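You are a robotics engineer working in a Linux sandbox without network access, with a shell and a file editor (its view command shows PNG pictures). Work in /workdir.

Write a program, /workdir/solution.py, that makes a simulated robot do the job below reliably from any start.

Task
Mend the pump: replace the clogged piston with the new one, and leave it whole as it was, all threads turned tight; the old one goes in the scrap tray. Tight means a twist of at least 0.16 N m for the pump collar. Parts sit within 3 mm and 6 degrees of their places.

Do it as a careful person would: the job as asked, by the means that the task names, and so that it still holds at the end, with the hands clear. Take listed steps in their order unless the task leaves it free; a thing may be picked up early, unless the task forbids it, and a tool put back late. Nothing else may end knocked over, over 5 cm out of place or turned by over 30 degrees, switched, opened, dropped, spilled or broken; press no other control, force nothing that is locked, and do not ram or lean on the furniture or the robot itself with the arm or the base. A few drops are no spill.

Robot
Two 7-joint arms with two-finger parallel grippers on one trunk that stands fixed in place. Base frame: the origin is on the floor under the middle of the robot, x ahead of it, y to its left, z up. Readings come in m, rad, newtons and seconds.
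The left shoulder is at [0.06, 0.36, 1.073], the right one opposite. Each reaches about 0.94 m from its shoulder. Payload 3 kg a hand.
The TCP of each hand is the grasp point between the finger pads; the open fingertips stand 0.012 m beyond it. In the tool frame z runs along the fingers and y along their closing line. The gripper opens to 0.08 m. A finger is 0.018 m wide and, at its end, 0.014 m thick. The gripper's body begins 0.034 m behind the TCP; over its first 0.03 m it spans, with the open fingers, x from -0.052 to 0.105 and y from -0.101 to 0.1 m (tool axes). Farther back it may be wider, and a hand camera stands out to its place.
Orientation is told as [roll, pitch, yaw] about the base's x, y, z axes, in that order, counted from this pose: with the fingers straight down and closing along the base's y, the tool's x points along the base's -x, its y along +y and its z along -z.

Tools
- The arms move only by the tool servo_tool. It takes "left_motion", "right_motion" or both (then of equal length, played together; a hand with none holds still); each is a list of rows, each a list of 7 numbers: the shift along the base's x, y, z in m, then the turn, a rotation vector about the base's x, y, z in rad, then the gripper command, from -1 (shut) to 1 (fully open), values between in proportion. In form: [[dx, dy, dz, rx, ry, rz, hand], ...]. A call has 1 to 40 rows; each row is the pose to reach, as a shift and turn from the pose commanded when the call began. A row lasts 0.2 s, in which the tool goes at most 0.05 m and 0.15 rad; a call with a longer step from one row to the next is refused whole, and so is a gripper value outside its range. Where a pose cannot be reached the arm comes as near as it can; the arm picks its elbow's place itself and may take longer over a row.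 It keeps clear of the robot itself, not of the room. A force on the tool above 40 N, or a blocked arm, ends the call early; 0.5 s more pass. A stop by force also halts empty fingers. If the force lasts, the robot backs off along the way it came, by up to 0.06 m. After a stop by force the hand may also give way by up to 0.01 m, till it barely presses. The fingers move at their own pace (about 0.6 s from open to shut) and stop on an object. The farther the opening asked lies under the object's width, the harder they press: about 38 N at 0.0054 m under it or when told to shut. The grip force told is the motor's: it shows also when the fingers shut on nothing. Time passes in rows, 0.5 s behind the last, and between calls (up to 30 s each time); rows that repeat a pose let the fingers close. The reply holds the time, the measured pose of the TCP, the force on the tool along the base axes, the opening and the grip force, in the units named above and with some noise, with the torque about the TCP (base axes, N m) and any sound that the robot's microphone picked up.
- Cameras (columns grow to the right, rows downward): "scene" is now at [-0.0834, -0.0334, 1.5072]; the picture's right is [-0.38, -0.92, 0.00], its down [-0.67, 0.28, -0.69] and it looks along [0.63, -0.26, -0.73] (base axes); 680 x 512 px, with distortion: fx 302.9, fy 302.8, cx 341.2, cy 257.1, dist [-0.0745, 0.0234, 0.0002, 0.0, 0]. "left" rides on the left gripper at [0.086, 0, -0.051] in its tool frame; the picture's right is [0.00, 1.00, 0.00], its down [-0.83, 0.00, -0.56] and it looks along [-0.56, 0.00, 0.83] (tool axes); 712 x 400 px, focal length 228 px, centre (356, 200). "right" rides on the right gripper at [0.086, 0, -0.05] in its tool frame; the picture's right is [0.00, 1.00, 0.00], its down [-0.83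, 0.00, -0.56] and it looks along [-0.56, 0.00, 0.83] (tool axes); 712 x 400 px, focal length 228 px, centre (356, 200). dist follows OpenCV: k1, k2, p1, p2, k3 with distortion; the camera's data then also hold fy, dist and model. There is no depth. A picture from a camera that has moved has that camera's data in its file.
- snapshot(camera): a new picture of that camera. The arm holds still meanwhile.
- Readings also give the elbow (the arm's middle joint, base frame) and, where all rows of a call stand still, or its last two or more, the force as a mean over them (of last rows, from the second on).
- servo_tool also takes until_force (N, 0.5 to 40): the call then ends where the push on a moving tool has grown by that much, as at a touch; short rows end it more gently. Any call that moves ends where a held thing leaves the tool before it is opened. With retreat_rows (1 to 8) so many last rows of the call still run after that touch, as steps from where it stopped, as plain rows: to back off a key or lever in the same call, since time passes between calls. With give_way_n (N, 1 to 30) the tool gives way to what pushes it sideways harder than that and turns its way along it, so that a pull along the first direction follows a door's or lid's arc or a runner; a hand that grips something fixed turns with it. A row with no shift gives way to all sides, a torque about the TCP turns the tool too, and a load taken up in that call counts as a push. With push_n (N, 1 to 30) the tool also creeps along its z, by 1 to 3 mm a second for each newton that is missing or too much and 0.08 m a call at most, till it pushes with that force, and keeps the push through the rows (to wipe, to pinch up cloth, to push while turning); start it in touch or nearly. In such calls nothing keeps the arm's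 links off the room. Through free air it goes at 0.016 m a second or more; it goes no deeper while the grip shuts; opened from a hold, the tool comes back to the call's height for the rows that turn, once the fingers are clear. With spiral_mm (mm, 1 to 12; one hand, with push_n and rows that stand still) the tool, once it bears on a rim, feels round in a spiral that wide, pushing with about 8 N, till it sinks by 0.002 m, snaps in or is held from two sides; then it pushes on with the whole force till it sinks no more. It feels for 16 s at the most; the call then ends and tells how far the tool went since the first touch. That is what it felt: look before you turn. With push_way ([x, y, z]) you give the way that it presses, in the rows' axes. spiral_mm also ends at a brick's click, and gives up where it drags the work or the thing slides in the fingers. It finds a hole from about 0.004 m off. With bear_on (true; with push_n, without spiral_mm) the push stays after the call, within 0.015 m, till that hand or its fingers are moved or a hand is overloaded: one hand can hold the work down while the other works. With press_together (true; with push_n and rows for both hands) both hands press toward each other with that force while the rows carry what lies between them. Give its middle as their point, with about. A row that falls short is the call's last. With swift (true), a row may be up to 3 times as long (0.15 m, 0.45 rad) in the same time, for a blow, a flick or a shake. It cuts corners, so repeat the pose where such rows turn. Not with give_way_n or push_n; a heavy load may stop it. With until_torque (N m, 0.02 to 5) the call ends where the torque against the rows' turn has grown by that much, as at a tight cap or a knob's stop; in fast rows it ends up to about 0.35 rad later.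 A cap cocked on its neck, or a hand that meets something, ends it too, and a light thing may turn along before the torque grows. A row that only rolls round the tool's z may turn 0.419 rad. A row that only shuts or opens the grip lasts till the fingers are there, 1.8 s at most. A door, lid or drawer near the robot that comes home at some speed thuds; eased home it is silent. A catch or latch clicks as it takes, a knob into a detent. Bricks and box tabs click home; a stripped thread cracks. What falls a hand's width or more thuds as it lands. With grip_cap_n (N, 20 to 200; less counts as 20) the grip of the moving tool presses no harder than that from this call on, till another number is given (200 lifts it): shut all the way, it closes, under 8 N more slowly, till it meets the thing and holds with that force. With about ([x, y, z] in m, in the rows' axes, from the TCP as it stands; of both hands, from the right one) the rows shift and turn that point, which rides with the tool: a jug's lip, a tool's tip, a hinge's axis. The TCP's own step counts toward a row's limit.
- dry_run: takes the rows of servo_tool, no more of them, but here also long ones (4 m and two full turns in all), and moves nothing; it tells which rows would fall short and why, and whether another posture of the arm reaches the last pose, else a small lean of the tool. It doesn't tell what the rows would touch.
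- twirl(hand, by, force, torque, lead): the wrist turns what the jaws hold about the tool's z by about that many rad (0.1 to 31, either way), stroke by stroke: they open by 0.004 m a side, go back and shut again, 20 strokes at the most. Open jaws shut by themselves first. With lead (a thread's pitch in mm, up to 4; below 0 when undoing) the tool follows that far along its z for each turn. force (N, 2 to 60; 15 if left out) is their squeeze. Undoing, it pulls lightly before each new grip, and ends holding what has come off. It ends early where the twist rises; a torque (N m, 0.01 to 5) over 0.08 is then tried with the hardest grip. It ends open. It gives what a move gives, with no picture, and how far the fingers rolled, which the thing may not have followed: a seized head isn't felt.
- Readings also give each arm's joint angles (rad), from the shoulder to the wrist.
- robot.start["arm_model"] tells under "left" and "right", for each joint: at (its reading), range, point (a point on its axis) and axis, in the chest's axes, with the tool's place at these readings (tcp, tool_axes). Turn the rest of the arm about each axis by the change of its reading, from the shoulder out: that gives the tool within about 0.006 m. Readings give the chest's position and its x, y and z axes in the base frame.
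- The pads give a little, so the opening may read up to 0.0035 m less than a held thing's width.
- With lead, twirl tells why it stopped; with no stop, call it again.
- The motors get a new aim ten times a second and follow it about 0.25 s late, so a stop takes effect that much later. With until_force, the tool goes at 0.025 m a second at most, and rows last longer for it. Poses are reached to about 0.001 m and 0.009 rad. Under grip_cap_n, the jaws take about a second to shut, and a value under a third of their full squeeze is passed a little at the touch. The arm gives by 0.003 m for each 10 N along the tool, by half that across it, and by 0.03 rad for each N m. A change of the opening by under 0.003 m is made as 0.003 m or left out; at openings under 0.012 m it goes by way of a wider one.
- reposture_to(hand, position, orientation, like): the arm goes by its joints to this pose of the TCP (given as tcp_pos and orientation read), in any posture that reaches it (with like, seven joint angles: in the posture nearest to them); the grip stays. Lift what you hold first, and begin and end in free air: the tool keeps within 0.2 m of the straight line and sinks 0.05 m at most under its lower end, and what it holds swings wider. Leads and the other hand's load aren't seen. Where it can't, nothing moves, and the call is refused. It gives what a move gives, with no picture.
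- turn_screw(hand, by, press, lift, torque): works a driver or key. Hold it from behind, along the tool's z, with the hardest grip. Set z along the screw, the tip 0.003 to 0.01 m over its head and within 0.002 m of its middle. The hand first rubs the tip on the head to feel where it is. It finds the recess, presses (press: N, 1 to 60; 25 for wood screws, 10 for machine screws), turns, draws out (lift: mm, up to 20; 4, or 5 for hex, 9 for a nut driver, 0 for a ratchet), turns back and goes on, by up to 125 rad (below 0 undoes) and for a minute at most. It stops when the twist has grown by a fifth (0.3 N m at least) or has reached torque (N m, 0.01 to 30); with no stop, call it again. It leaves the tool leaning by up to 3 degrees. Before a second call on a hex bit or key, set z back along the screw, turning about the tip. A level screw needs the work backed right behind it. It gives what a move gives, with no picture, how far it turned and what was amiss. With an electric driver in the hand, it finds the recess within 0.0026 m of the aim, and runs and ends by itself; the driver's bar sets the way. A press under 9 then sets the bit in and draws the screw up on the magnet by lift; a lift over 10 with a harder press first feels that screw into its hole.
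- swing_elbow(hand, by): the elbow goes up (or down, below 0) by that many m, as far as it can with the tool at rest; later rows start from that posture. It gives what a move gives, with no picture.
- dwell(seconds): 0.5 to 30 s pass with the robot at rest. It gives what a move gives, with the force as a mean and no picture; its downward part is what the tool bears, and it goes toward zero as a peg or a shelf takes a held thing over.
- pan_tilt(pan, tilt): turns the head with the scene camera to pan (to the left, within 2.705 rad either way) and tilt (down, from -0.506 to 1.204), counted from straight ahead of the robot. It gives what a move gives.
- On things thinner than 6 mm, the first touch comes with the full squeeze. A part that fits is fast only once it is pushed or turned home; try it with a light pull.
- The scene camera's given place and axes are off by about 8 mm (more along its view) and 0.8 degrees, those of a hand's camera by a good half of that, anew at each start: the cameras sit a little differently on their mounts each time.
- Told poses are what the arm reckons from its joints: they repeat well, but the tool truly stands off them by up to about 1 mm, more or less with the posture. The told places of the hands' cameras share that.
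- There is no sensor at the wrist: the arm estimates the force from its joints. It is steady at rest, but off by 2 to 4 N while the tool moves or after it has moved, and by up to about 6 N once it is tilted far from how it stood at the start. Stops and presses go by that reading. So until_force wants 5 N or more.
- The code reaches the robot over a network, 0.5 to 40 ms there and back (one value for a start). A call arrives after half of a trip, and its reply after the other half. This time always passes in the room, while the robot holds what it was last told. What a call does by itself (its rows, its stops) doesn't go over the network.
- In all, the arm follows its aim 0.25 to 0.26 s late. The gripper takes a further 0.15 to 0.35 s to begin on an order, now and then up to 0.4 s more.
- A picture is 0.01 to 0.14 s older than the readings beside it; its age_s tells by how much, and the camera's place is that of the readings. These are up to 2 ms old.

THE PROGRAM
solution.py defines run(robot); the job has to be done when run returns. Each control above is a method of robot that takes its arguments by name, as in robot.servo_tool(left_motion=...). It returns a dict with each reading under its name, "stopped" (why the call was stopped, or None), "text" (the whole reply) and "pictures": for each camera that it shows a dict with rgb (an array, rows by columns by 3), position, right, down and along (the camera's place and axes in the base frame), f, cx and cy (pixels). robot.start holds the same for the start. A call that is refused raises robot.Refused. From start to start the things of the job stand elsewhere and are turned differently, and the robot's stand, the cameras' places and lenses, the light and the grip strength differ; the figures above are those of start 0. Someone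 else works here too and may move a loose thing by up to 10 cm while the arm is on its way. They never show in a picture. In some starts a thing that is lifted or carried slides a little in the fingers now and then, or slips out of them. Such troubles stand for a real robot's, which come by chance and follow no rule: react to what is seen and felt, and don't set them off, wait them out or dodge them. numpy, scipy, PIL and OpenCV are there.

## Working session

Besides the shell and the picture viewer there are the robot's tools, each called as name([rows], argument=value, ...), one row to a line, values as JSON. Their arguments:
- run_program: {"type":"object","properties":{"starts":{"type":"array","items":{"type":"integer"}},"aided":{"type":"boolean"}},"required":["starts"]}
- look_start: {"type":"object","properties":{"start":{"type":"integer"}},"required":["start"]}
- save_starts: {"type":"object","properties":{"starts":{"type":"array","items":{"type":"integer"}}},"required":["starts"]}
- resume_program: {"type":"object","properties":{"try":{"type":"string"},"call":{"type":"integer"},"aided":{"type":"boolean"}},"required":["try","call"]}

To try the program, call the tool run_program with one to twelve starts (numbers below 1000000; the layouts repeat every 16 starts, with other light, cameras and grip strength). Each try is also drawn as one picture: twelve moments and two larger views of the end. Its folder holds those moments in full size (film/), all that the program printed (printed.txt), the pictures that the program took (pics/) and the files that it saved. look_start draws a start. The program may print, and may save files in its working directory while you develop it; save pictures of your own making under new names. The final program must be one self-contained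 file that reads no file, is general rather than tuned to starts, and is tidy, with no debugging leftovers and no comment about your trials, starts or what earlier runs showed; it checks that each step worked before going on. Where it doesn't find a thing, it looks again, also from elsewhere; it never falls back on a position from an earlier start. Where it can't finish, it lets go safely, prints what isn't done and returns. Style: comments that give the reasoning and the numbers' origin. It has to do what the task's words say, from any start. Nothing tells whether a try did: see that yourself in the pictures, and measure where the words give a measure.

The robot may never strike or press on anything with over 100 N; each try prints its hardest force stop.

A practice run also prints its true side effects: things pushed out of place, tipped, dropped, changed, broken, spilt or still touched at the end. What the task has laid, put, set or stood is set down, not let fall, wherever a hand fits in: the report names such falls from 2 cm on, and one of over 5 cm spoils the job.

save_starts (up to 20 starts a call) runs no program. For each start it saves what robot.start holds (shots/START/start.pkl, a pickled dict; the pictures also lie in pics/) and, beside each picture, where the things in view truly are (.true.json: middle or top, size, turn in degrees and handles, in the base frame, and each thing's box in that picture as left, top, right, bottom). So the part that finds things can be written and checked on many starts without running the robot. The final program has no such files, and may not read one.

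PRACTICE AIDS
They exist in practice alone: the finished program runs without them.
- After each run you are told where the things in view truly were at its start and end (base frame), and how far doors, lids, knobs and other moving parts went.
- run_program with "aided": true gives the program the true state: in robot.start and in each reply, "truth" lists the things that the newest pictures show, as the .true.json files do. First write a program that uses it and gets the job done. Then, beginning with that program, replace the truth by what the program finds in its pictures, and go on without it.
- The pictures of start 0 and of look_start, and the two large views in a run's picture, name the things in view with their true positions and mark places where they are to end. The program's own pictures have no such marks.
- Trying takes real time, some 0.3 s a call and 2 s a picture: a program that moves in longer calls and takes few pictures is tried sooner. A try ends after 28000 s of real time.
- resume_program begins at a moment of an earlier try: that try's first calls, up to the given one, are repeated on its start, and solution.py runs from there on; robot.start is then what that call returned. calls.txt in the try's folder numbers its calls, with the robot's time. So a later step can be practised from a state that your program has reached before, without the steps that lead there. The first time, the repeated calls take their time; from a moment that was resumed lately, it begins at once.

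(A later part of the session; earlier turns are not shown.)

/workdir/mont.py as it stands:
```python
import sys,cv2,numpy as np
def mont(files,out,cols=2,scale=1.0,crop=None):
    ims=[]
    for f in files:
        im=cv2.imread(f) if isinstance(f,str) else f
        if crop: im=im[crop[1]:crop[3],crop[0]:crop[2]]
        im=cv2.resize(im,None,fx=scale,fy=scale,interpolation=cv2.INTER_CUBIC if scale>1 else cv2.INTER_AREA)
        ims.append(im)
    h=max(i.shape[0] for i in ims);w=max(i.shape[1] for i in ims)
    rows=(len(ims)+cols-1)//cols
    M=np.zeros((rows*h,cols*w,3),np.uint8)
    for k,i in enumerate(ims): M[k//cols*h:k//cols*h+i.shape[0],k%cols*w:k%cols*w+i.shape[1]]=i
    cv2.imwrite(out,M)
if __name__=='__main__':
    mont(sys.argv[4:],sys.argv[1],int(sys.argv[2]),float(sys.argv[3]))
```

```bash
cd /workdir; cat src/e_hand.py src/f_job.py
```

```text
# ----------------------------------------------------------------------------
# Handling. A grip is the tool's pose in a part's frame. It is chosen so that the
# hand fits both where the part lies and where it is to go.
# ----------------------------------------------------------------------------
Grip = namedtuple("Grip", "cost T width")


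def grips(part):
    """All grips that fit a part, cheapest first; those of no cost come straight down its axis."""
    found, axis = [], np.outer(np.arange(0.0005, PISTON_LENGTH, 0.001), Z)
    widths = np.max([2 * s.half[0] * (s.distance(axis) < 0) for s in part.core], 0)
    # The fingers close level, so a part with a spout needs a turn for each way it can rest.
    turns = {a - roll for _, roll in part.rests for a in (0, np.pi)[:2 - part.round]}
    for hold, turn, lean, back in product(part.holds, turns, np.arange(-36, 37) * 0.075, (0, 0.004, 0.008, 0.0115)):
        T = pose(hold * Z, turn * Z) @ spin(lean * Y) @ DOWN @ pose(-back * Z)
        # What lies between the pads, 2.5 mm or more from their edges, and for what length.
        x, _, z = apply(inverse(T), axis).T
        between = widths[(np.abs(x) < 0.0065) & (np.abs(z - 0.002) < 0.0075)]
        width = between.max(initial=0)
        if width and (between > width - 0.001).sum() > 2 and (back == 0 or abs(np.sin(lean)) > 0.5):
            if min(s.distance(apply(inverse(T), part.skin)).min() for s in hand_solids(width + 0.004)) > 0.0015:
                cost = 0.2 * abs(lean) + 0.05 * part.holds.index(hold) + 20 * back + 0.3 * (turn % np.pi > 0)
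                found.append(Grip(cost, T, round(width, 3)))
    return sorted(found, key=lambda grip: grip.cost)


class Hand:
    HOVER = 0.05  # over a grip: the part is in full view, and the fingertips are above it
    GAP = 0.02  # how much wider than a part the fingers stand to take it or let it go
    # Aims to try in turn. The tightest fit, the collar's hole over the piston's shoulder, leaves 0.9 mm all round.
    AIMS = np.vstack([ring(0, 1), ring(0.001, 6)[[0, 3, 1, 4, 2, 5]], ring(0.002, 10)])

    def __init__(self, scene):
        self.scene, self.arm = scene, scene.arm
        self.grips = {part: grips(part) for part in scene.loose[1:]}

    def costs(self, part, poses, grips):
        """What it costs to hold part by each grip (rows) at each pose; infinite where the hand does not fit."""
        scene, arm = self.scene, self.arm
        tight, wide = (Relief(scene.foot, scene.solids(part), margin) for margin in (0.004, 0.018))
        table = np.full((len(grips), len(poses)), np.inf)
        for (i, grip), (j, T) in product(enumerate(grips), enumerate(poses)):
            tool = T @ grip.T
            if grip.cost == np.inf or tool[2, 2] > -0.1 or tight.clearance(apply(tool, hand_skin(grip.width))) < 0.001:
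                continue
            if (strain := arm.strain(tool)) < np.inf:
                body = arm.body(tool, grip.width, round(grip.width + self.GAP, 3))
                if tight.clearance(body) > 0.001:
                    # The camera looks 0.6 rad off the fingers; the flatter its view, the worse it judges distance.
                    flat = max(0, angle(tool[:3, :3] @ (-0.56, 0, 0.83), -Z) - 0.6)
                    table[i, j] = grip.cost + strain + flat + 0.3 * (wide.clearance(body) < 0)
        return table

    def cheapest(self, tables, poses, grips):
        """The cheapest grip, with its pose in each table, that the robot confirms it reaches; or None."""
        for _ in range(20):
            total = sum(table.min(1, initial=np.inf) for table in tables)
            i = total.argmin()
            if total[i] == np.inf:
                break
            columns = [table[i].argmin() for table in tables]
            for table, these, j in zip(tables, poses, columns):
                if not self.arm.reaches(these[j] @ grips[i].T):
                    note("dry run fails", self.arm.split(these[j] @ grips[i].T))
                    table[i, j] = np.inf
                    break
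            else:
                note("plan cost", total[i], grips[i].width, [self.arm.split(these[j] @ grips[i].T) for these, j in zip(poses, columns)])
                return grips[i], [these[j] for these, j in zip(poses, columns)]
        return None

    def spots(self, part, count):
        """Free places to put a part by: near the pump, well inside the table's edge and apart from other things."""
        scene, others = self.scene, self.scene.solids(part)
        places, room = scene.places[scene.room > 0.02], scene.room[scene.room > 0.02]
        # Down at the table the fingers need 0.07 m. Higher up the hand's body needs 0.12 m
        # from what is tall, and from the piston that stands or will stand in the tray.
        gap = np.min([s.distance(places + 0.01 * Z) for s in others], 0)
        tall = [s for s in others if s.T[2, 3] > scene.foot[2] + 0.025]
        tall += [] if scene.tray.T is None else [rod(0, 90, 7).placed(scene.tray.T)]
        air = np.min([s.distance(places + 0.06 * Z) for s in tall], 0)
        score = 1 + 1.5 * np.minimum(room, 0.05) + np.minimum(gap, 0.07) + 0.5 * np.minimum(air, 0.12)
        score -= 0.12 * norm(places - scene.foot) + 0.5 * np.maximum(0, norm((places - self.arm.shoulder)[:, :2]) - 0.7)
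        for leaflet in scene.leaflet:  # what stands behind it has not been seen
            score *= apply(inverse(leaflet.T), places)[:, 2] > leaflet.half[2] + 0.02
        return places[peaks(places, score * (gap > 0.03), 0.05, count)]

    def resting(self, part, places, rests, ways):
        """Poses in which part can rest at places without touching anything else."""
        relief = Relief(self.scene.foot, self.scene.solids(part), 0.006)
        poses = [part.resting(place, way, rest) for place in places for rest in rests
                 for way in (ways[:1] if part.round and rest[0] in (0, np.pi) else ways)]
        return [T for T in poses if relief.clearance(apply(T, part.skin)) > -0.002]

    def plan(self, part, goals, straight):
        """A grip and the part's pose to go with it, and None or else a stop where it is to be put down and taken anew."""
        grips, here = self.grips[part], part.spins(part.T)
        for most in (0,) if straight else (0, np.inf):
            good = [grip if grip.cost <= most else grip._replace(cost=np.inf) for grip in grips]
            last = self.costs(part, goals, good)
            if choice := self.cheapest([self.costs(part, here, good), last], [here, goals], grips):
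                return choice[0], choice[1][0], None

        def link(a, b):
            return (a.min(1, initial=np.inf) + b.min(1, initial=np.inf)).min()

        # No one grip serves: go by way of one or two stops, upright or on its side. Where the
        # hand would touch the table first, an upright part may be let go up to 16 mm above it.
        rests = [rest for rest in part.rests if rest[0] < 3]
        ways = self.arm.bearing(self.scene.foot) + np.arange(8) * np.pi / 4
        stops, takes, puts = [], [], []
        for rest in self.resting(part, self.spots(part, 3), rests, ways):
            poses = part.spins(rest)
            above = [raised(T, 0.016) for T in poses if T[2, 2] > 0.9]
            stops.append(poses + above)
            takes.append(self.costs(part, poses, grips))
            puts.append(np.hstack([takes[-1], 1.5 + self.costs(part, above, grips)]))
        first, onward = self.costs(part, here, grips), [link(take, last) for take in takes]
        onward = [min(own, *(1 + link(take, put) + then for put, then in zip(puts, onward))) for take, own in zip(takes, onward)]
        totals = [link(first, put) + then for put, then in zip(puts, onward)]
        note("stops", np.sort(totals)[:6])
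        for k in np.argsort(totals):
            if totals[k] < np.inf and (choice := self.cheapest([first, puts[k]], [here, stops[k]], grips)):
                return choice[0], choice[1][0], stops[k]
        raise Stuck(f"the hand finds no way to take the {part.name} as it lies")

    def close_on(self, part, width):
        """Shut the fingers on part. The pads give up to 3.5 mm; any other width is not the part."""
        if not -0.0045 < self.arm.fingers(0) - width < 0.002:
            raise Mishap(f"the fingers did not get hold of the {part.name}")

    def pick_up(self, part, grip):
        """Take part by grip, after a last look. False, with nothing done, if it has been moved."""
        scene, arm, before = self.scene, self.arm, part.T
        arm.fingers(grip.width + self.GAP)
        scene.travel(raised(part.T @ grip.T, self.HOVER))
        if not scene.check(part, [scene.look()]):
            raise Mishap(f"the {part.name} is no longer where it was")
        if norm(apply(part.T, part.skin) - apply(before, part.skin)).max() > 0.008:
            return False
        arm.move(raised(part.T @ grip.T, 0.025))
        if arm.move(part.T @ grip.T, 0.005, until_force=8):
            raise Mishap(f"the hand met something on its way to the {part.name}")
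        self.close_on(part, grip.width)
        scene.held, scene.grip = part, grip.T
        # A seated head lets go at about 10 N; anything else comes freely.
        if arm.shift(0.02 * Z, step=0.003, until_force=30):
            raise Mishap(f"the {part.name} does not come away")
        return True

    def fetch(self, part, goals, straight=False):
        """End up holding part by a grip that can bring it to one of goals."""
        for _ in range(6):
            grip, part.T, stop = self.plan(part, goals, straight)
            if self.pick_up(part, grip):
                if stop is None:
                    return
                self.place(stop)
                self.let_go(stop[0])
        raise Mishap(f"the {part.name} could not be brought into a good grip")

    def present_grip(self):
        return [Grip(0, self.scene.grip, round(float(self.arm.read("opening")) + 0.002, 3))]

    def carry(self, goals, over=0.0):
        """Bring the held part above the best of goals, as it really sits in the fingers. Returns that goal."""
        scene = self.scene
        for _ in range(3):
            grips = self.present_grip()
            choice = self.cheapest([self.costs(scene.held, goals, grips)], [goals], grips)
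            if choice is None:
                break
            goal = choice[1][0]
            scene.travel(raised(goal @ scene.grip, over + SLIDE))
            if scene.check_held() < 0.004:
                return goal
        raise Mishap(f"the {scene.held.name} sits badly in the fingers")

    def feel_down(self, tool, aims):
        """Lower the tool by touch, trying aims wherever its load catches on a rim. True if it got down to tool."""
        arm, aim = self.arm, np.zeros(3)
        arm.move(raised(tool, arm.tool[2, 3] - tool[2, 3]))
        for _ in range(4):
            if not arm.move(nudged(tool, aim - SLIDE * Z), 0.002, until_force=5):
                raise Mishap(f"the {self.scene.held.name} finds nothing to rest on")
            caught = arm.tool[2, 3]
            note("lowered", self.scene.held.name, 1000 * (arm.tool - tool)[:3, 3], 1000 * aim[:2])
            if caught - tool[2, 3] < 0.004:  # on a rim it stops 7 mm high or more
                return True
            arm.move(raised(nudged(tool, aim), caught - tool[2, 3] + 0.002))
            for other in aims:
                arm.shift(other - aim)
                aim = other
                arm.shift(-0.004 * Z)  # 2 mm past the rim, which is 7 N if it still bears
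                note("  probe", 1000 * aim[:2], 1000 * (arm.tool[2, 3] - caught), arm.read("contact_force")[2])
                if arm.tool[2, 3] < caught - 0.0012:
                    break
                arm.shift(0.004 * Z)
            else:
                break
        return False

    def place(self, goals, over=0.0):
        """Set the held part on one of goals and return that; from over above it, it goes into or on to something."""
        for _ in range(3):
            goal = self.carry(goals, over)
            if self.feel_down(goal @ self.scene.grip, self.AIMS if over else ()):
                return goal
        raise Mishap(f"the {self.scene.held.name} does not go down into its place")

    def let_go(self, goal):
        """Open, rise, and see that the part has stayed at goal."""
        scene, arm, part = self.scene, self.arm, self.scene.held
        part.T, scene.held = goal, None
        arm.fingers(float(arm.read("opening")) + self.GAP)
        arm.shift(self.HOVER * Z, step=0.01)
        if not scene.check(part, [scene.look()]):
            raise Mishap(f"the {part.name} has not stayed where it was put")

    def put_by(self, by_feel=False):
        """Set the held part down on a free spot: upright if the grip allows it, else as it can rest.

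        by_feel is for a part that may sit anyhow in the fingers: it is let go wherever it touches.
        """
        scene, part, grips = self.scene, self.scene.held, self.present_grip()
        for rest, place in product(part.rests, self.spots(part, 12)):
            goals = [T for R in self.resting(part, [place], [rest], np.arange(12) * np.pi / 6) for T in part.spins(R)]
            if choice := self.cheapest([self.costs(part, goals, grips)], [goals], grips):
                if not by_feel:
                    return self.let_go(self.place(goals))
                goal = choice[1][0]
                scene.travel(raised(goal @ scene.grip, 2 * SLIDE))
                self.arm.move(raised(goal @ scene.grip, -SLIDE), 0.003, until_force=5)
                return self.let_go(goal)
        raise Stuck(f"there is no room to put the {part.name} by")


# ----------------------------------------------------------------------------
# The job. The next step follows from where the parts were last seen, so after
# a slip or a miss the work goes on from whatever state things are in.
# ----------------------------------------------------------------------------
class Job:
    STROKE = 4.8  # rad: one turn of the wrist, with 0.3 rad to spare at either end of its range
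    TWIST = 0.5  # N m: the 0.16 asked for, and more than twice the reading's noise of 0.12 on top

    def __init__(self, robot):
        self.robot, self.arm = robot, Arm(robot, "right")
        self.scene = Scene(robot, self.arm)
        self.hand = Hand(self.scene)
        self.tight = self.snapped = self.inspected = False

    def clear_left_arm(self):
        """The right arm does all the work; the left one waits high up on its own side."""
        left = Arm(self.robot, "left")
        left.shift(max(0, 1.2 - left.tool[2, 3]) * Z)
        left.shift((0.4, 0.5, 1.2) - left.tool[:3, 3])

    def next_step(self):
        """What is to be done now, in words, and the method that does it."""
        scene = self.scene
        if scene.holder.T is None or scene.places is None:
            return "find the pump", scene.find_pump
        if scene.held:
            return f"put the {scene.held.name} by", self.hand.put_by
        if any(thing.T is None for thing in scene.loose):
            return "find the parts", scene.find_things
        new_is_in = scene.on_pump(scene.new)
        if scene.on_pump(scene.head) and not (new_is_in and self.tight):
            return "take the head off", self.take_off_head
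        if scene.on_pump(scene.collar) and not new_is_in:
            return "unscrew the collar", self.unscrew_collar
        if not scene.in_tray(scene.old):
            return "put the clogged piston in the tray", self.scrap_old_piston
        if not new_is_in:
            return "put the new piston in", self.insert_new_piston
        if not scene.on_pump(scene.collar):
            return "put the collar on", self.put_on_collar
        if not self.tight:
            return "tighten the collar", self.tighten_collar
        if not (self.snapped and self.is_home(scene.head)):
            return "press the head on", self.press_on_head
        if not self.inspected:
            return "look the work over", self.inspect
        return None

    def is_home(self, part):
        """Within the 3 mm and 6 degrees asked for, less what the pictures may be off."""
        off = inverse(self.scene.seat(part)) @ part.T
        turned = angle(off[:3, 2], Z) if part.round else norm(rotvec(off))
        note("home", part.name, 1000 * off[:3, 3], np.degrees(turned))
        return norm(off[:3, 3]) < 0.0025 and turned < np.radians(5)

    def take_off_head(self):
        scene = self.scene
        self.snapped = False
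        self.hand.fetch(scene.head, [scene.head.T], straight=True)

    def reach_round_collar(self):
        """Bring the open hand down over the pump. Returns the TCP's height at which the palm would touch the piston."""
        scene, arm = self.scene, self.arm
        lowest = arm.facing(scene.foot + (TIP - PALM) * Z, np.mean(arm.YAWS))
        arm.fingers(FULLY_OPEN)
        scene.travel(raised(lowest, self.hand.HOVER))
        if not scene.check(scene.collar, [scene.look()]):
            raise Mishap("the collar is not on the barrel")
        if arm.move(raised(lowest, 0.002), 0.005, until_force=8):
            raise Mishap("the hand does not get down to the collar")
        return lowest[2, 3]

    def take_collar(self, height, yaw):
        """Grip the collar on the barrel afresh, with the wrist at yaw."""
        arm, place = self.arm, np.r_[self.scene.foot[:2], height]
        arm.fingers(COLLAR_WIDTH + 0.015)
        arm.shift(roll=yaw + arm.bearing(place) - arm.split(arm.tool)[6])
        arm.move(arm.facing(place, yaw))
        self.hand.close_on(self.scene.collar, COLLAR_WIDTH)

    def unscrew_collar(self):
        scene, arm, collar = self.scene, self.arm, self.scene.collar
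        self.tight = False
        height = self.reach_round_collar() + 0.0015
        for _ in range(7):  # four strokes are enough if the jaws do not slip
            self.take_collar(height, np.mean(arm.YAWS) - self.STROKE / 2)
            arm.shift(PITCH * self.STROKE / (2 * np.pi) * Z, self.STROKE)
            # A pull of 4 mm, which is 13 N if the thread still holds: a free collar follows it.
            before = arm.tool[2, 3]
            arm.shift(0.004 * Z, step=0.002)
            note("pull", 1000 * (arm.tool[2, 3] - before))
            if arm.tool[2, 3] - before > 0.0025:
                scene.held, scene.grip = collar, raised(DOWN, COLLAR_HEIGHT)
                if not arm.shift(0.01 * Z, step=0.003, until_force=12):
                    arm.shift(0.045 * Z, step=0.006)
                    return
                scene.held = None
            arm.shift((before - arm.tool[2, 3] - 0.002) * Z)
        raise Mishap("the collar does not come off")

    def scrap_old_piston(self):
        scene, hand, old = self.scene, self.hand, self.scene.old

        def goals():
            floor = apply(scene.tray.T, TRAY_FLOOR * Z)
            ways = heading(scene.tray.T[:, 0]) + np.arange(8) * np.pi / 4
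            return [T for R in hand.resting(old, [floor], old.rests, ways) for T in old.spins(R)]

        hand.fetch(old, goals())
        # It waits over the rim while the tray is checked, which someone may have moved.
        hand.carry(goals(), 0.024)
        if not scene.check(scene.tray, [scene.look()]):
            scene.find_things()
        hand.let_go(hand.place(goals()))

    def insert_new_piston(self):
        scene, hand, new = self.scene, self.hand, self.scene.new
        goals = new.spins(scene.seat(new))
        hand.fetch(new, goals)
        hand.let_go(hand.place(goals, RIM - new.seat))

    def put_on_collar(self):
        scene, hand, collar = self.scene, self.hand, self.scene.collar
        self.tight = False
        goals = collar.spins(raised(scene.seat(collar), 3 * PITCH))
        hand.fetch(collar, goals, straight=True)
        hand.let_go(hand.place(goals, TIP - collar.seat - 3 * PITCH))

    def tighten_collar(self):
        scene, arm, collar = self.scene, self.arm, self.scene.collar
        palm, lead = self.reach_round_collar(), PITCH * self.STROKE / (2 * np.pi)
        first = np.mean(arm.YAWS) + self.STROKE / 2
        # Quick strokes till 2 mm short of the seat, as they cannot stop at once; the rest gently.
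        to_go = min(collar.T[2, 3] - scene.seat(collar)[2, 3], 3 * PITCH)
        for _ in range(int((to_go - 0.002) / lead)):
            self.take_collar(palm + lead + 0.0015, first)
            if arm.shift(-(lead + 0.0007) * Z, -self.STROKE, until_torque=0.4):
                break
        for _ in range(5):
            self.take_collar(palm + PITCH + 0.001, first)
            stopped = arm.heed(self.robot.twirl(hand="right", by=6, force=30, lead=1000 * PITCH, torque=self.TWIST))
            arm.gap = FULLY_OPEN
            # The proof: with the deepest, hardest grip a further turn is stopped by the twist.
            if stopped:
                self.take_collar(palm + 0.001, np.mean(arm.YAWS))
                self.tight = arm.shift(roll=-0.3, pace=0.02, until_torque=self.TWIST)
                note("proof", self.tight, arm.read("wrist_torque"))
                if self.tight:
                    break
        collar.T = scene.seat(collar)
        arm.fingers(FULLY_OPEN)
        arm.shift(self.hand.HOVER * Z, step=0.01)
        if not (scene.check(collar, [scene.look()]) and self.is_home(collar) and self.tight):
            collar.T = scene.seat(collar)
            self.unscrew_collar()  # it has gone on crooked: off with it, and on again

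    def press_on_head(self):
        scene, hand, arm, head = self.scene, self.hand, self.arm, self.scene.head
        self.snapped = self.inspected = False
        hand.fetch(head, [scene.spout], straight=True)
        # With the tip in its socket it stops 2 mm short of home, and snaps in from about 15 N on.
        hand.place([raised(scene.spout, 0.002)], TIP - head.seat)
        for force in 22, 30:
            arm.shift(-0.014 * Z, step=0.002, until_force=force)
            self.snapped = "snap" in arm.reading["text"]
            note("pressed", self.snapped, 1000 * (arm.tool - scene.spout @ scene.grip)[:3, 3], arm.read("contact_force"))
            if self.snapped:
                break
            arm.shift(0.008 * Z)
        hand.let_go(scene.spout)

    def inspect(self):
        self.scene.find_things()
        self.inspected = True

    def recover(self):
        """After a mishap: rise clear, put down what is still held, and look where everything is."""
        scene, arm = self.scene, self.arm
        if not scene.held:
            arm.fingers(max(arm.gap, float(arm.read("opening")) + self.hand.GAP))
        arm.shift(np.clip(1.1 - arm.tool[2, 3], 0, self.hand.HOVER) * Z, step=0.01)
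        if scene.held and arm.read("opening") < 0.004:  # the fingers have shut on nothing
            scene.held.T = scene.held = None
        if scene.held:
            self.hand.put_by(by_feel=True)
        if scene.places is not None:
            scene.find_things()

    def work(self):
        self.clear_left_arm()
        troubled = False
        for _ in range(45):  # 12 steps if nothing goes wrong
            step = ("get clear", self.recover) if troubled else self.next_step()
            if step is None:
                return
            try:
                print(step[0])
                step[1]()
                troubled = False
            except Mishap as what:
                print("  but:", what)
                troubled = True
        raise Stuck("too many goes have failed")

    def withdraw(self):
        """Set down what is still held, and take the hand well clear."""
        arm = self.arm
        if self.scene.held:
            try:
                self.hand.put_by(by_feel=True)
            except (Mishap, Stuck):
                if self.scene.held:
                    arm.shift(-0.25 * Z, step=0.01, until_force=5)
        arm.fingers(FULLY_OPEN)
        arm.shift(max(0, 1.12 - arm.tool[2, 3]) * Z)


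def run(robot):
    job = Job(robot)
    try:
        job.work()
        print("The pump is mended and the clogged piston is in the scrap tray.")
    except (Stuck, robot.Refused) as why:
        print(f"Not finished, because {why}. Still to do: {job.next_step()[0]}, and all after it.")
    job.withdraw()
```

```bash
cd /workdir; cat harness.py notes.py rp.py x_diag.py
```

```text
# ---- development harness (not part of the final program) ----
import json, time, pickle
np.set_printoptions(precision=2, suppress=True, linewidth=250)
_LOG, _NOTES, _R = [], open("notes.txt", "w"), {}
def _fmt(a):
    if isinstance(a, np.ndarray) and a.shape == (4, 4):
        return f"<{a[0,3]*1000:.1f} {a[1,3]*1000:.1f} {a[2,3]*1000:.1f} lean {np.degrees(angle(a[:3,2],Z)):.1f} to {np.degrees(heading(a[:,2])):.0f} x {np.degrees(heading(a[:,0])):.1f}>"
    if isinstance(a, (float, np.floating)): return f"{a:.2f}"
    return str(a)
def note(*a):
    j = _R.get("job")
    _NOTES.write(f"{j.arm.reading['time_s'] if j else 0:6.1f} p{len(_LOG)-1:<3}" + " ".join(map(_fmt, a)) + "\n"); _NOTES.flush()
_print = print
def print(*a):
    note("##", *a)
    if str(a[0]).startswith(("  but", "Not", "The pump", "!!")): _print(*a)
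_init = Job.__init__
def _i(self, robot): _init(self, robot); _R["job"] = self
Job.__init__ = _i
_look = Scene.look
def _l(self):
    class Spy:
        def snapshot(s, **k):
            s.rep = robot.snapshot(**k); return s.rep
    robot = self.robot; self.robot = spy = Spy()
    try: v = _look(self)
    finally: self.robot = robot
    rd = self.arm.reading
    _LOG.append(dict(tag=str(len(_LOG)), t=rd["time_s"], tcp=rd["right_tcp_pos"], ori=rd["right_orientation"], op=rd["right_opening"], q=rd["right_joint angles"], truth=spy.rep.get("truth"),
        grey=None if self.grey is None else self.grey.tolist(), mount=self.mount.tolist(), held=self.held and self.held.name, grip=None if self.grip is None else self.grip.tolist(),
        things={t.name: None if t.T is None else t.T.tolist() for t in [self.holder, self.cup] + self.loose}, leaflet=[(s.T.tolist(), s.half.tolist()) for s in self.leaflet]))
    json.dump(_LOG, open("log.json", "w"))
    if self.places is not None: np.savez("table.npz", places=self.places, room=self.room)
    return v
Scene.look = _l
_heed = Arm.heed
def _h(self, reply):
    for l in reply["text"].split("\n"):
        if any(k in l for k in ("heard", "out of reach", "passed its", "left the tool", "blocked", "rolled")): note(">", l[:150])
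    return _heed(self, reply)
Arm.heed = _h
import sys,re,glob
# usage: nt.py run-prefix [regex]
for d in sorted(glob.glob(f'runs/{sys.argv[1]}*')):
    print('==',d)
    try: L=open(d+'/notes.txt').read().split('\n')
    except: continue
    for l in L:
        if len(sys.argv)<3 or re.search(sys.argv[2],l): print(l[:int(sys.argv[3]) if len(sys.argv)>3 else 190])
# offline replay helpers
for _f in ('a_geom','a_things','b_vision','c_motion','d_scene','e_hand','f_job'): exec(open(f'/workdir/src/{_f}.py').read())
import json,glob,time
from vt import load
from mont import mont
np.set_printoptions(precision=2,suppress=True,linewidth=220)
def _fmt(a):
    if isinstance(a, np.ndarray) and a.shape == (4, 4):
        return f"<{a[0,3]*1000:.1f} {a[1,3]*1000:.1f} {a[2,3]*1000:.1f} lean {np.degrees(angle(a[:3,2],Z)):.1f} to {np.degrees(heading(a[:,2])):.0f} x {np.degrees(heading(a[:,0])):.1f}>"
    if isinstance(a, (float, np.floating)): return f"{a:.2f}"
    return str(a)
QUIET=[False]
def note(*a):
    if not QUIET[0]: print(*map(_fmt,a))
class Fake:
    def dry_run(s,**k): return {'text':'ok'}
def logof(run): return json.load(open(f'runs/{run}/log.json'))
def files(run): return sorted(f for f in glob.glob(f'runs/{run}/pics/*.png') if not f.split('/')[-1].startswith('000'))
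def viewof(run,k,state=None):
    L=logof(run);l=L[k];s=L[k if state is None else state];c=load(sorted(files(run),key=lambda f:int(f.split('/')[-1].split('_')[0]))[k])
    tool=pose(l['tcp'],Rotation.from_euler('xyz',l['ori']).as_matrix())@DOWN
    v=View(c,s['grey'],np.array(s['mount']),[x.placed(tool) for x in hand_solids(l['op'])[:5]]);v.rgb=c['rgb'];v.tool=tool;v.truth={t['name']:t for t in l.get('truth') or []}
    return v
def jobof(run,k):
    l=logof(run)[k];r=Fake();r.start={'right_tcp_pos':l['tcp'],'right_orientation':l['ori'],'right_opening':l['op']}
    j=Job(r);s=j.scene
    for t in [s.holder,s.cup]+s.loose:
        T=l['things'][t.name];t.T=None if T is None else np.array(T)
        if t.name==l['held']: s.held=t;s.grip=np.array(l['grip'])
    s.leaflet=[Solid(False,np.array(T),np.array(h),None) for T,h in l['leaflet']]
    s.grey=l['grey'];s.mount=np.array(l['mount'])
    try: z=np.load(f'runs/{run}/table.npz');s.places,s.room=z['places'],z['room']
    except: pass
    s.spout=s.holder.T@pose(.132*Z,-np.pi/2*Z) if s.holder.T is not None else None
    s.look=lambda:viewof(run,k)
    return j
def draw(view,things=(),centre=(356,200),half=(356,200),s=1,others=(),extra=(),gamma=0.8):
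    u,v=view.project(np.array(centre)) if len(centre)==3 else centre
    hx,hy=(half,half) if np.isscalar(half) else half
    u0,v0=int(u-hx),int(v-hy)
    M=np.array([[s,0,-s*u0+(s-1)/2],[0,s,-s*v0+(s-1)/2]],float)
    im=cv2.warpAffine((255*(view.rgb[:,:,::-1]/255.)**gamma).astype(np.uint8),M,(int(2*hx*s),int(2*hy*s)),flags=cv2.INTER_CUBIC)
    def dots(uv,col):
        for p in uv@M[:,:2].T+M[:,2]:
            if np.abs(p).max()<1e4: cv2.circle(im,(int(p[0]*16),int(p[1]*16)),20 if s>1.5 else 12,col,-1,cv2.LINE_AA,4)
    things=[t for t in things if t.T is not None]
    for t in things:
        rest=[x for o in things if o is not t for x in o.placed()]+list(others)
        P,uv,n,pa=outline(view,t.placed(),rest)
        if not len(P): continue
        off,cl=find_edges(view,uv,n,pa,2);g=(cl>0.25)&(np.abs(off)<1.2)
        dots(uv[g],(0,255,0));dots(uv[~g],(0,0,255))
    for x in extra: dots(view.project(x.edges(view.eye,0.004)[0]),(0,255,255))
    return im
def topmap(scene,marks=(),s=1400):
    P=apply(scene.holder.T,grid(np.arange(-.45,.4,1/s*1.0),np.arange(-.25,.25,1/s),(0,)));nx=len(np.arange(-.45,.4,1/s))
    H=Relief(scene.foot,scene.solids(),0).under(P)-scene.foot[2]
    q=apply(inverse(scene.holder.T),P);room=scene.room.reshape(200,160)[np.clip(((q[:,0]+.5)/.005+.5).astype(int),0,199),np.clip(((q[:,1]+.4)/.005+.5).astype(int),0,159)]
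    im=np.where((room>0)[:,None],np.array([200,150,170]),np.array([60,60,60]));im=np.where((H>.001)[:,None],np.clip(np.c_[H*0+40,H*1500+60,255-H*600],0,255),im).astype(np.uint8).reshape(nx,-1,3).transpose(1,0,2)[::-1].copy()
    for k,m in enumerate(marks):
        q=apply(inverse(scene.holder.T),m);cv2.putText(im,str(k),(int((q[0]+.45)*s)-5,int((.25-q[1])*s)+5),0,.6,(255,255,255),2)
    return im

_reach = Job.reach_round_collar
def _r(self):
    h = _reach(self)
    if not _R.get("felt"):
        _R["felt"] = out = []
        for yaw in (0.3 - np.pi / 2, 0.3, 0.3 + np.pi / 2, 3.4):
            self.take_collar(h + 0.0015, yaw)
            self.arm.heed(self.robot.dwell(seconds=0.5))
            T = self.arm.tool; out.append(1000 * (T[:3, 3] - self.scene.foot) @ T[:3, 1])
        note("felt axis", np.array(out))
    return h
Job.reach_round_collar = _r
```

```bash
cd /workdir; python3 notes.py 023_ 'felt axis'; python3 notes.py 023_ 'lowered|probe' 100 | awk '/^==/{printf "\n%s ", $2; next} {$1="";$2=""; printf "|%s", $0}' | cut -c1-900
```

```text
== runs/023_start32
 125.0 p13 felt axis [ 0.42  1.72 -0.08 -2.  ]
== runs/023_start33
 127.7 p13 felt axis [-1.56  0.3   1.4  -0.51]
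== runs/023_start34
 125.5 p13 felt axis [ 0.51  1.55 -0.56 -1.15]
== runs/023_start35
 126.5 p13 felt axis [-0.52  1.5  -0.19 -1.41]
== runs/023_start36
== runs/023_start38
 125.9 p13 felt axis [-0.9   0.11  0.77 -0.08]
== runs/023_start40
 125.1 p13 felt axis [-0.54  0.4   0.08 -0.56]
== runs/023_start41
 123.5 p13 felt axis [-1.79  0.11  0.98 -0.15]
== runs/023_start42
 133.3 p14 felt axis [-2.11  0.62  2.2  -0.75]
== runs/023_start44
 130.6 p13 felt axis [-1.26 -0.02  1.11 -0.04]

runs/023_start32 |  lowered head [ 0.38 -0.34 0.16] [0. 0.]|  lowered collar [-0.04 -0.12 -0.47] [0. 0.]|  lowered clogged piston [0.11 0.68 1.11] [0. 0.]|  lowered new piston [0.49 0.66 0.86] [0. 0.]|  lowered collar [-0.91 0.36 1.38] [0. 0.]|  lowered head [-0.17 0.93 0.44] [0. 0.]
runs/023_start33 |  lowered head [ 0.93 -0.34 -0.45] [0. 0.]|  lowered collar [ 0.53 0.28 -0.12] [0. 0.]|  lowered clogged piston [ 1.21 -0.34 -0.19] [0. 0.]|  lowered new piston [-0.16 0.96 0.43] [0. 0.]|  lowered collar [-0.46 0.05 0.51] [0. 0.]|  lowered head [-0.74 -0.07 0.56] [0. 0.]
runs/023_start34 |  lowered head [ 0.49 -0.16 0.02] [0. 0.]|  lowered collar [0.27 0.26 0.63] [0. 0.]|  lowered clogged piston [ 0.48 0.3 -0.3 ] [0. 0.]|  lowered new piston [ 0.37 0.03 -0.35] [0. 0.]|  lowered collar [ 0.06 -0.67 7.5 ] [0. 0.]|  probe [0. 0.] -1.80 -1.40|  lowered collar [-0.54 0.83 0.5 ] [0. 0.]|  lowered head [-0.32 0.33 1.6 ] [0. 0.]
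runs/023_start35 |  lowered head [-0.16 0.45 0.39] [0. 0.]|  lowered collar [-0.17 0.53 -1.01] [0. 0.]|  lowered clogged piston [0.02 0.19 0.28] [0. 0.]|  lowered new piston [-0.03 0.21 0.75] [0. 0.]|  lowered collar [ 0.67 0.12 22.23] [0. 0.]|  probe [0. 0.] 0.20 2.90|  probe [1. 0.] 0.10 2.50|  probe [-1. 0.] 0.30 2.60|  probe [0.5 0.87] 0.20 2.50|  probe [-0.5 -0.87] 0.10 3.80|  probe [-0.5 0.87] 0.00 2.40|  probe [ 0.5 -0.87] 0.10 3.40|  probe [2. 0.] 0.10 1.50|  probe [1.62 1.18] -2.30 -0.20|  lowered collar [ 0.07 1.32 -0.27] [1.62 1.18]|  lowered head [0.94 0.3 8.05] [0. 0.]|  probe [0. 0.] 0.10 2.50|  probe [1. 0.] 0.10 3.00|  probe [-1. 0.] -0.10 3.90|  probe [0.5 0.87] -1.60 -1.50|  lowered head [-0.46 1.1 -1.35] [0.5 0.87]
runs/023_start36 
runs/023_start38 |  lowered head [ 1.25 -0.24 0.31] [0. 0.]|  lowered collar [ 0.52 0.57 -0.54] [0. 0.]|  lowered clogged piston [ 0.35 -0.07 -0.65] [0. 0.]
runs/023_start40 |  lowered head [ 0.39 -0.04 -0.33] [0. 0.]|  lowered collar [ 0.46 -0.42 -0.87] [0. 0.]|  lowered clogged piston [ 0.78 -0.6 0.36] [0. 0.]|  lowered new piston [-0.4 0.05 0.13] [0. 0.]|  lowered collar [ 0.4 0.25 23.71] [0. 0.]|  probe [0. 0.] 0.00 3.20|  probe [1. 0.] 0.00 4.20|  probe [-1. 0.] -1.90 0.70|  lowered collar [-1.5 -0.95 0.91] [-1. 0.]|  lowered head [-0.53 0.3 -1. ] [0. 0.]
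runs/023_start41 |  lowered head [0.66 0.44 0.46] [0. 0.]|  lowered collar [1.22 0.4 0.23] [0. 0.]|  lowered clogged piston [ 0.05 0.12 -0.6 ] [0. 0.]|  lowered new piston [ 0.55 -0.47 0.32] [0. 0.]|  lowered collar [ 0.13 -0.04 -0.08] [0. 0.]|  lowered head [-0.4 -0.33 0.04] [0. 0.]
runs/023_start42 |  lowered head [-0.07 0.26 19.87] [0. 0.]|  lowered head [-0.27 -0.84 0.45] [0. 0.]|  lowered collar [0.06 0.67 0.41] [0. 0.]|  lowered clogged piston [ 0.35 -0.04 7.38] [0. 0.]|  lowered clogged piston [ 0.15 -0.14 -0.38] [0. 0.]|  lowered new piston [0.02 0.44 0.18] [0. 0.]|  lowered collar [-0.98 0.43 0.91] [0. 0.]|  lowered head [-0.54 0.49 1.48] [0. 0.]
runs/023_start44 |  lowered head [0.47 0.55 0.14] [0. 0.]|  lowered collar [0.3 0.3 0.28] [0. 0.]|  lowered clogged piston [-0.05 0.35 0.06] [0. 0.]|  lowered new piston [ 0.73 -0.21 0.81] [0. 0.]|  lowered collar [ 0.23 -0.61 0.61] [0. 0.]|  lowered head [-0.3 -0.07 1.9 ] [0. 0.]
```

```bash
cd /workdir; python3 notes.py 023_start36 '' 150 | tail -40; ls runs/023_start36; ls runs/023_start36/film
```

```text
  81.8 p10 > stopped in row 5 (right hand): the held thing left the tool; the commanded pose is now the measured one
  83.2 p10 ##   but: stopped in row 5 (right hand): the held thing left the tool; the commanded pose is now the measured one
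  83.2 p10 ## get clear
  83.2 p10 > heard: thud, thud, thud
 103.9 p14 check scrap tray 0.87 <440.6 -10.5 740.7 lean 0.1 to 180 x 0.1> moved [ 0.24 -0.4   0.12]
 103.9 p14 check new piston 0.89 <828.3 10.5 740.2 lean 0.2 to -134 x 68.7> moved [ 0.13  0.12 -0.09]
 103.9 p14 check collar 0.98 <700.7 -9.7 823.4 lean 0.4 to -31 x -0.0> moved [-0.03 -0.16 -0.25]
 103.9 p14 check head 0.10 <700.7 -8.8 877.1 lean 6.0 to 107 x -92.3> moved [-0.28  0.77  4.54]
 103.9 p14 find head 0.63 <1153.3 36.0 756.8 lean 88.3 to -137 x -47.9>
 103.9 p17 check head 0.00 <1153.3 36.0 756.8 lean 88.3 to -137 x -47.9> moved [0. 0. 0.]
 103.9 p17 way up head 0.59 0.18 <1159.2 162.3 764.6 lean 180.0 to -11 x -104.6>
 103.9 p17 way up head 0.45 0.00 <1156.0 163.2 740.4 lean 0.0 to 175 x -103.4>
 103.9 p17 check head 0.10 <700.7 -8.8 877.1 lean 6.0 to 107 x -92.3> moved [-0.28  0.77  4.54]
 103.9 p17 find head 0.59 <1159.2 162.3 764.6 lean 180.0 to -11 x -104.6>
 103.9 p20 check head 0.00 <1159.2 162.3 764.6 lean 180.0 to -11 x -104.6> moved [0. 0. 0.]
 103.9 p20 check head 0.10 <700.7 -8.8 877.1 lean 6.0 to 107 x -92.3> moved [-0.28  0.77  4.54]
 103.9 p20 find head 0.61 <1156.3 -34.1 757.5 lean 86.9 to 143 x 53.6>
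 103.9 p23 check head 0.00 <1156.3 -34.1 757.5 lean 86.9 to 143 x 53.6> moved [0. 0. 0.]
 144.1 p27 check head 0.06 <700.9 -9.2 873.5 lean 0.2 to 128 x -93.4> moved [-0.09  0.33  0.95]
 144.1 p27 find head 0.63 <1153.8 -34.4 760.0 lean 87.3 to -176 x -86.9>
 144.1 p30 check head 0.00 <1153.8 -34.4 760.0 lean 87.3 to -176 x -86.9> moved [0. 0. 0.]
 144.1 p30 check head 0.06 <700.9 -9.2 873.5 lean 0.2 to 128 x -93.4> moved [-0.09  0.33  0.95]
 144.1 p30 find head 0.63 <1151.6 -82.1 758.8 lean 88.9 to -169 x -78.8>
 144.1 p33 check head 0.00 <1151.6 -82.1 758.8 lean 88.9 to -169 x -78.8> moved [0. 0. 0.]
 144.1 p33 way up head 0.61 0.00 <1131.0 40.0 740.1 lean 0.0 to 100 x -81.3>
 144.1 p33 way up head 0.42 0.10 <1132.3 37.0 764.2 lean 180.0 to -71 x -80.0>
 144.1 p33 check head 0.06 <700.9 -9.2 873.5 lean 0.2 to 128 x -93.4> moved [-0.09  0.33  0.95]
 144.1 p33 find head 0.61 <1131.0 40.0 740.1 lean 0.0 to 100 x -81.3>
 144.1 p36 check head 0.00 <1131.0 40.0 740.1 lean 0.0 to 100 x -81.3> moved [0. 0. 0.]
 185.7 p40 check head 0.07 <702.0 -8.8 871.4 lean 5.5 to 42 x -88.1> moved [ 1.02  0.73 -1.17]
 185.7 p40 find head 0.59 <1034.3 251.4 758.3 lean 87.3 to -77 x 12.0>
 185.7 p43 check head 0.00 <1034.3 251.4 758.3 lean 87.3 to -77 x 12.0> moved [0. 0. 0.]
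 185.7 p43 check head 0.07 <702.0 -8.8 871.4 lean 5.5 to 42 x -88.1> moved [ 1.02  0.73 -1.17]
 185.7 p43 find head 0.57 <1158.0 57.4 756.0 lean 86.5 to -123 x -35.0>
 185.7 p46 check head 0.00 <1158.0 57.4 756.0 lean 86.5 to -123 x -35.0> moved [0. 0. 0.]
 185.7 p46 check head 0.07 <702.0 -8.8 871.4 lean 5.5 to 42 x -88.1> moved [ 1.02  0.73 -1.17]
 185.7 p46 find head 0.57 <1163.7 125.9 758.4 lean 86.7 to 156 x 67.4>
 185.7 p49 check head 0.00 <1163.7 125.9 758.4 lean 86.7 to 156 x 67.4> moved [0. 0. 0.]
 185.7 p49 ## Not finished, because the head is not to be found. Still to do: find the parts, and all after it.

calls.txt
film
film.png
log.json
notes.txt
pics
printed.txt
solution.py
table.npz
00_0s.png
01_15s.png
02_34s.png
03_45s.png
04_64s.png
05_77s.png
06_99s.png
07_117s.png
08_139s.png
09_163s.png
10_192s.png
11_207s.png
```

```bash
cd /workdir; python3 notes.py 023_start36 '' 190 | head -30; grep -n "" runs/023_start36/calls.txt | sed -n 28,48p | cut -c1-250
```

```text
== runs/023_start36
   0.0 p-1 ## find the pump
  20.1 p2  overview 0.69 <710.0 -14.0 720.0 lean 0.0 to 0 x -7.5>
  20.1 p2  > right hand out of reach, approached as far as the arm can: row 9 (row 9: the arm is stretched; short by 0.014 m and 0.052 rad)
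  39.4 p6  pump 0.90 <700.6 -9.8 743.4 lean 0.0 to 0 x -0.3>
  63.6 p9  palm -2.41
  64.5 p9  pump 0.89 <700.9 -9.5 740.4 lean 0.0 to 0 x -0.0> head 0.96 <701.0 -9.5 872.6 lean 0.0 to 0 x -90.0> mount <5.5 -1.7 -8.7 lean 0.7 to 46 x -0.2>
  64.5 p9  check collar 0.87 <700.8 -9.5 823.6 lean 1.1 to -66 x -0.0> moved [-0.15 -0.   -0.24]
  64.5 p9  check head 0.96 <700.5 -9.7 872.3 lean 1.2 to -15 x -89.9> moved [-0.46 -0.15 -0.23]
  64.5 p9  find scrap tray 0.88 <440.3 -10.1 740.6 lean 0.0 to -20 x 0.2>
  64.5 p9  find new piston 0.86 <828.2 10.4 740.3 lean 0.1 to -138 x 68.7>
  64.5 p9  ## take the head off
  64.5 p9  plan cost 0.63 0.03 [array([ 0.7 , -0.01,  0.89,  0.01,  0.02, -0.  ,  1.57]), array([ 0.7 , -0.01,  0.89,  0.01,  0.02, -0.  ,  1.57])]
  74.6 p10 check head 0.91 <700.9 -9.5 872.1 lean 0.5 to -123 x -89.8> moved [ 0.38  0.22 -0.25]
  77.3 p10 > heard: pop
  80.8 p10 ## put the head by
  80.8 p10 plan cost 0.00 0.03 [array([ 0.59, -0.12,  0.76,  0.  ,  0.  ,  0.  ,  0.52])]
  80.8 p10 plan cost 0.00 0.03 [array([ 0.59, -0.12,  0.76,  0.  ,  0.  ,  0.  ,  0.52])]
  81.8 p10 > stopped in row 5 (right hand): the held thing left the tool; the commanded pose is now the measured one
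  83.2 p10 ##   but: stopped in row 5 (right hand): the held thing left the tool; the commanded pose is now the measured one
  83.2 p10 ## get clear
  83.2 p10 > heard: thud, thud, thud
 103.9 p14 check scrap tray 0.87 <440.6 -10.5 740.7 lean 0.1 to 180 x 0.1> moved [ 0.24 -0.4   0.12]
 103.9 p14 check new piston 0.89 <828.3 10.5 740.2 lean 0.2 to -134 x 68.7> moved [ 0.13  0.12 -0.09]
 103.9 p14 check collar 0.98 <700.7 -9.7 823.4 lean 0.4 to -31 x -0.0> moved [-0.03 -0.16 -0.25]
 103.9 p14 check head 0.10 <700.7 -8.8 877.1 lean 6.0 to 107 x -92.3> moved [-0.28  0.77  4.54]
 103.9 p14 find head 0.63 <1153.3 36.0 756.8 lean 88.3 to -137 x -47.9>
 103.9 p17 check head 0.00 <1153.3 36.0 756.8 lean 88.3 to -137 x -47.9> moved [0. 0. 0.]
 103.9 p17 way up head 0.59 0.18 <1159.2 162.3 764.6 lean 180.0 to -11 x -104.6>
 103.9 p17 way up head 0.45 0.00 <1156.0 163.2 740.4 lean 0.0 to 175 x -103.4>
28:28 49.0 s servo_tool
29:29 49.0 s snapshot
30:30 52.8 s servo_tool
31:31 53.7 s servo_tool
32:32 53.7 s snapshot
33:33 58.6 s servo_tool
34:34 59.5 s servo_tool
35:35 61.0 s servo_tool
36:36 63.6 s servo_tool
37:37 64.5 s servo_tool
38:38 70.7 s dry_run
39:39 70.7 s dry_run
40:40 71.8 s servo_tool
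41:41 72.8 s servo_tool
42:42 73.7 s servo_tool
43:43 74.6 s servo_tool
44:44 74.6 s snapshot
45:45 75.6 s servo_tool
46:46 77.3 s servo_tool
47:47 78.9 s servo_tool
48:48 80.8 s servo_tool
```

View /workdir/runs/023_start36/film.png

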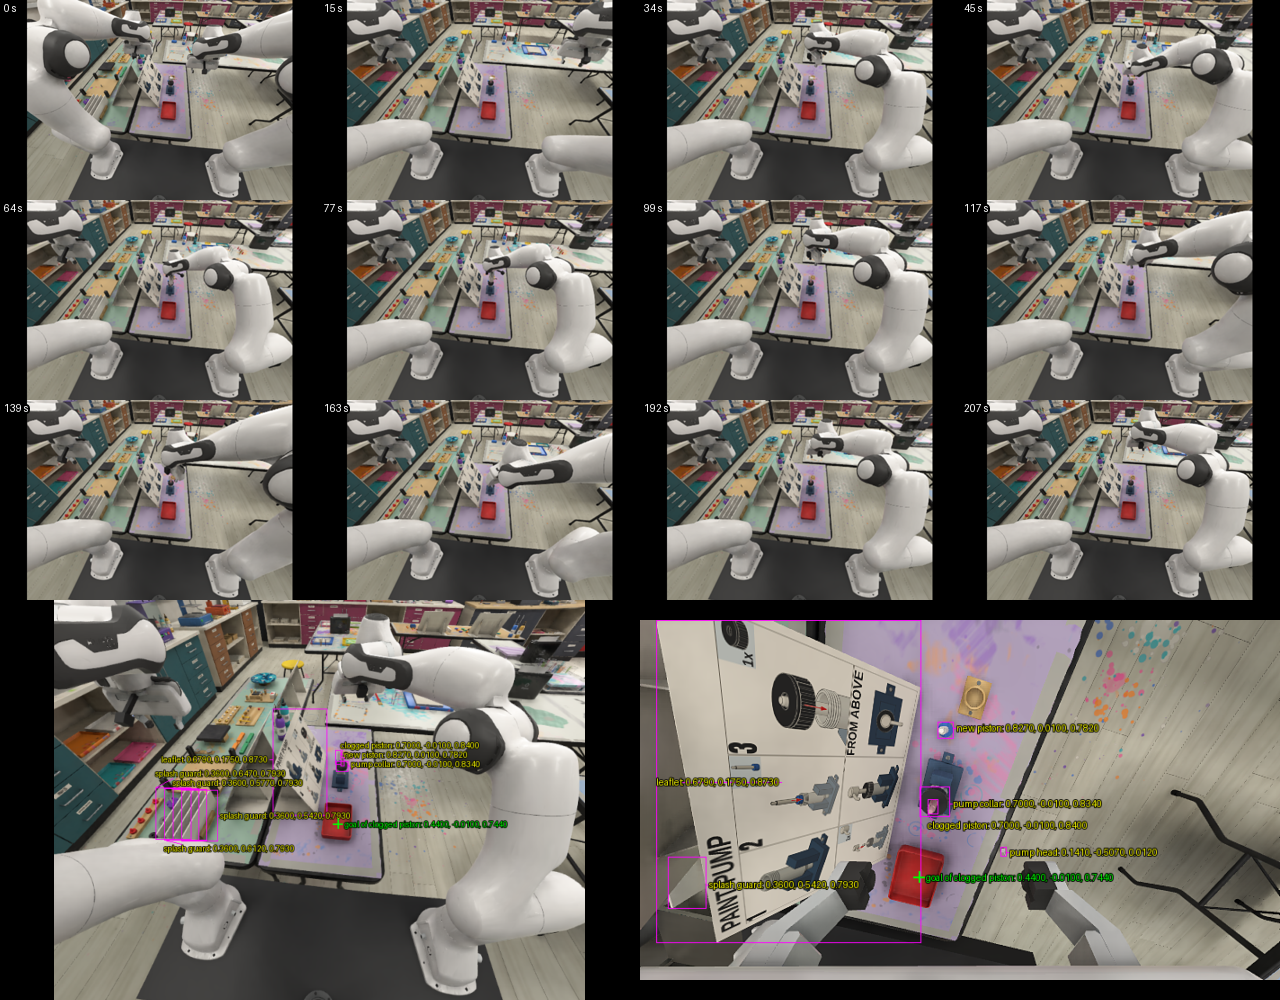

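```bash
cd /workdir; for d in runs/01[5-9]* runs/02*; do [ -f $d/notes.txt ] && awk -v d=$d '/## [a-z]/{if($0!~/but:/ && $0!~/get clear/)step=$0} /> stopped.*left the tool/{print d, "|", step, "|", $1, $6}' $d/notes.txt; done | cut -c1-150; ls runs | wc -l; python3 notes.py 023_start38 '##|find|held|stops|heard' 170 | tail -42
```

```text
runs/017_start3 |  168.1 p19 ## put the new piston in | 181.6 row
runs/023_start36 |   80.8 p10 ## put the head by | 81.8 row
runs/023_start38 |  194.8 p15 ## put the clogged piston in the tray | 206.5 row
runs/023_start38 |  423.9 p54 ## put the new piston in | 441.1 row
49
== runs/023_start38
   0.0 p-1 ## find the pump
  62.1 p9  find scrap tray 0.76 <585.9 -34.1 739.7 lean 0.2 to 90 x 135.3>
  62.1 p9  find new piston 0.87 <918.0 -451.0 740.0 lean 0.0 to -153 x 137.5>
  62.1 p9  ## take the head off
  76.6 p10 > heard: pop
  78.5 p10 ## put the head by
  83.3 p11 held head 0.80 0.13 free 0.80 [-0.93  0.34  0.17] [ 0.09 -0.5   0.11]
  91.6 p12 ## unscrew the collar
 177.4 p13 ## put the collar by
 186.3 p14 held collar 0.92 0.08 free 0.92 [-0.47  0.26 -0.09] [ 0.05  0.28 -0.01]
 194.8 p15 ## put the clogged piston in the tray
 206.5 p16 > stopped in row 3 (right hand): the held thing left the tool; the commanded pose is now the measured one
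 207.8 p16 ##   but: stopped in row 3 (right hand): the held thing left the tool; the commanded pose is now the measured one
 207.8 p16 ## get clear
 229.0 p20 find clogged piston 0.35 <861.8 -396.3 754.2 lean 99.1 to 122 x -57.8>
 246.0 p23 find clogged piston 0.33 <723.4 -347.6 748.5 lean 101.6 to -51 x 128.2>
 265.6 p26 find clogged piston 0.33 <728.3 -351.9 753.4 lean 102.1 to 40 x -140.1>
 305.9 p33 find clogged piston 0.39 <714.2 -346.7 754.8 lean 101.6 to 8 x -172.3>
 322.7 p36 find clogged piston 0.37 <709.5 -347.6 755.9 lean 97.9 to 11 x -169.1>
 341.7 p39 find clogged piston 0.34 <814.4 -257.4 756.9 lean 86.4 to -125 x -118.0>
 382.2 p46 find clogged piston 0.79 <770.8 -217.8 798.0 lean 0.0 to 0 x -45.0>
 397.4 p49 ## put the clogged piston in the tray
 412.8 p51 held clogged piston 0.78 0.49 free 0.78 [ 0.44  0.26 -0.66] [ 0.02 -1.41 -0.  ]
 415.8 p53 held clogged piston 0.72 0.03 free 0.77 [ 0.8  -0.13  1.48] [ 0.23 -3.29 -0.01]
 423.9 p54 ## put the new piston in
 441.1 p55 > heard: thud
 441.1 p55 > stopped in row 9 (right hand): the held thing left the tool; the commanded pose is now the measured one
 443.2 p55 ##   but: stopped in row 9 (right hand): the held thing left the tool; the commanded pose is now the measured one
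 443.2 p55 ## get clear
 468.3 p59 find new piston 0.95 <900.5 -239.5 755.8 lean 98.7 to -41 x 139.3>
 484.4 p62 ## put the new piston in
 484.4 p62 stops [inf inf inf inf inf inf]
 484.4 p62 ## Not finished, because the hand finds no way to take the new piston as it lies. Still to do: put the new piston in, and all after it.
```

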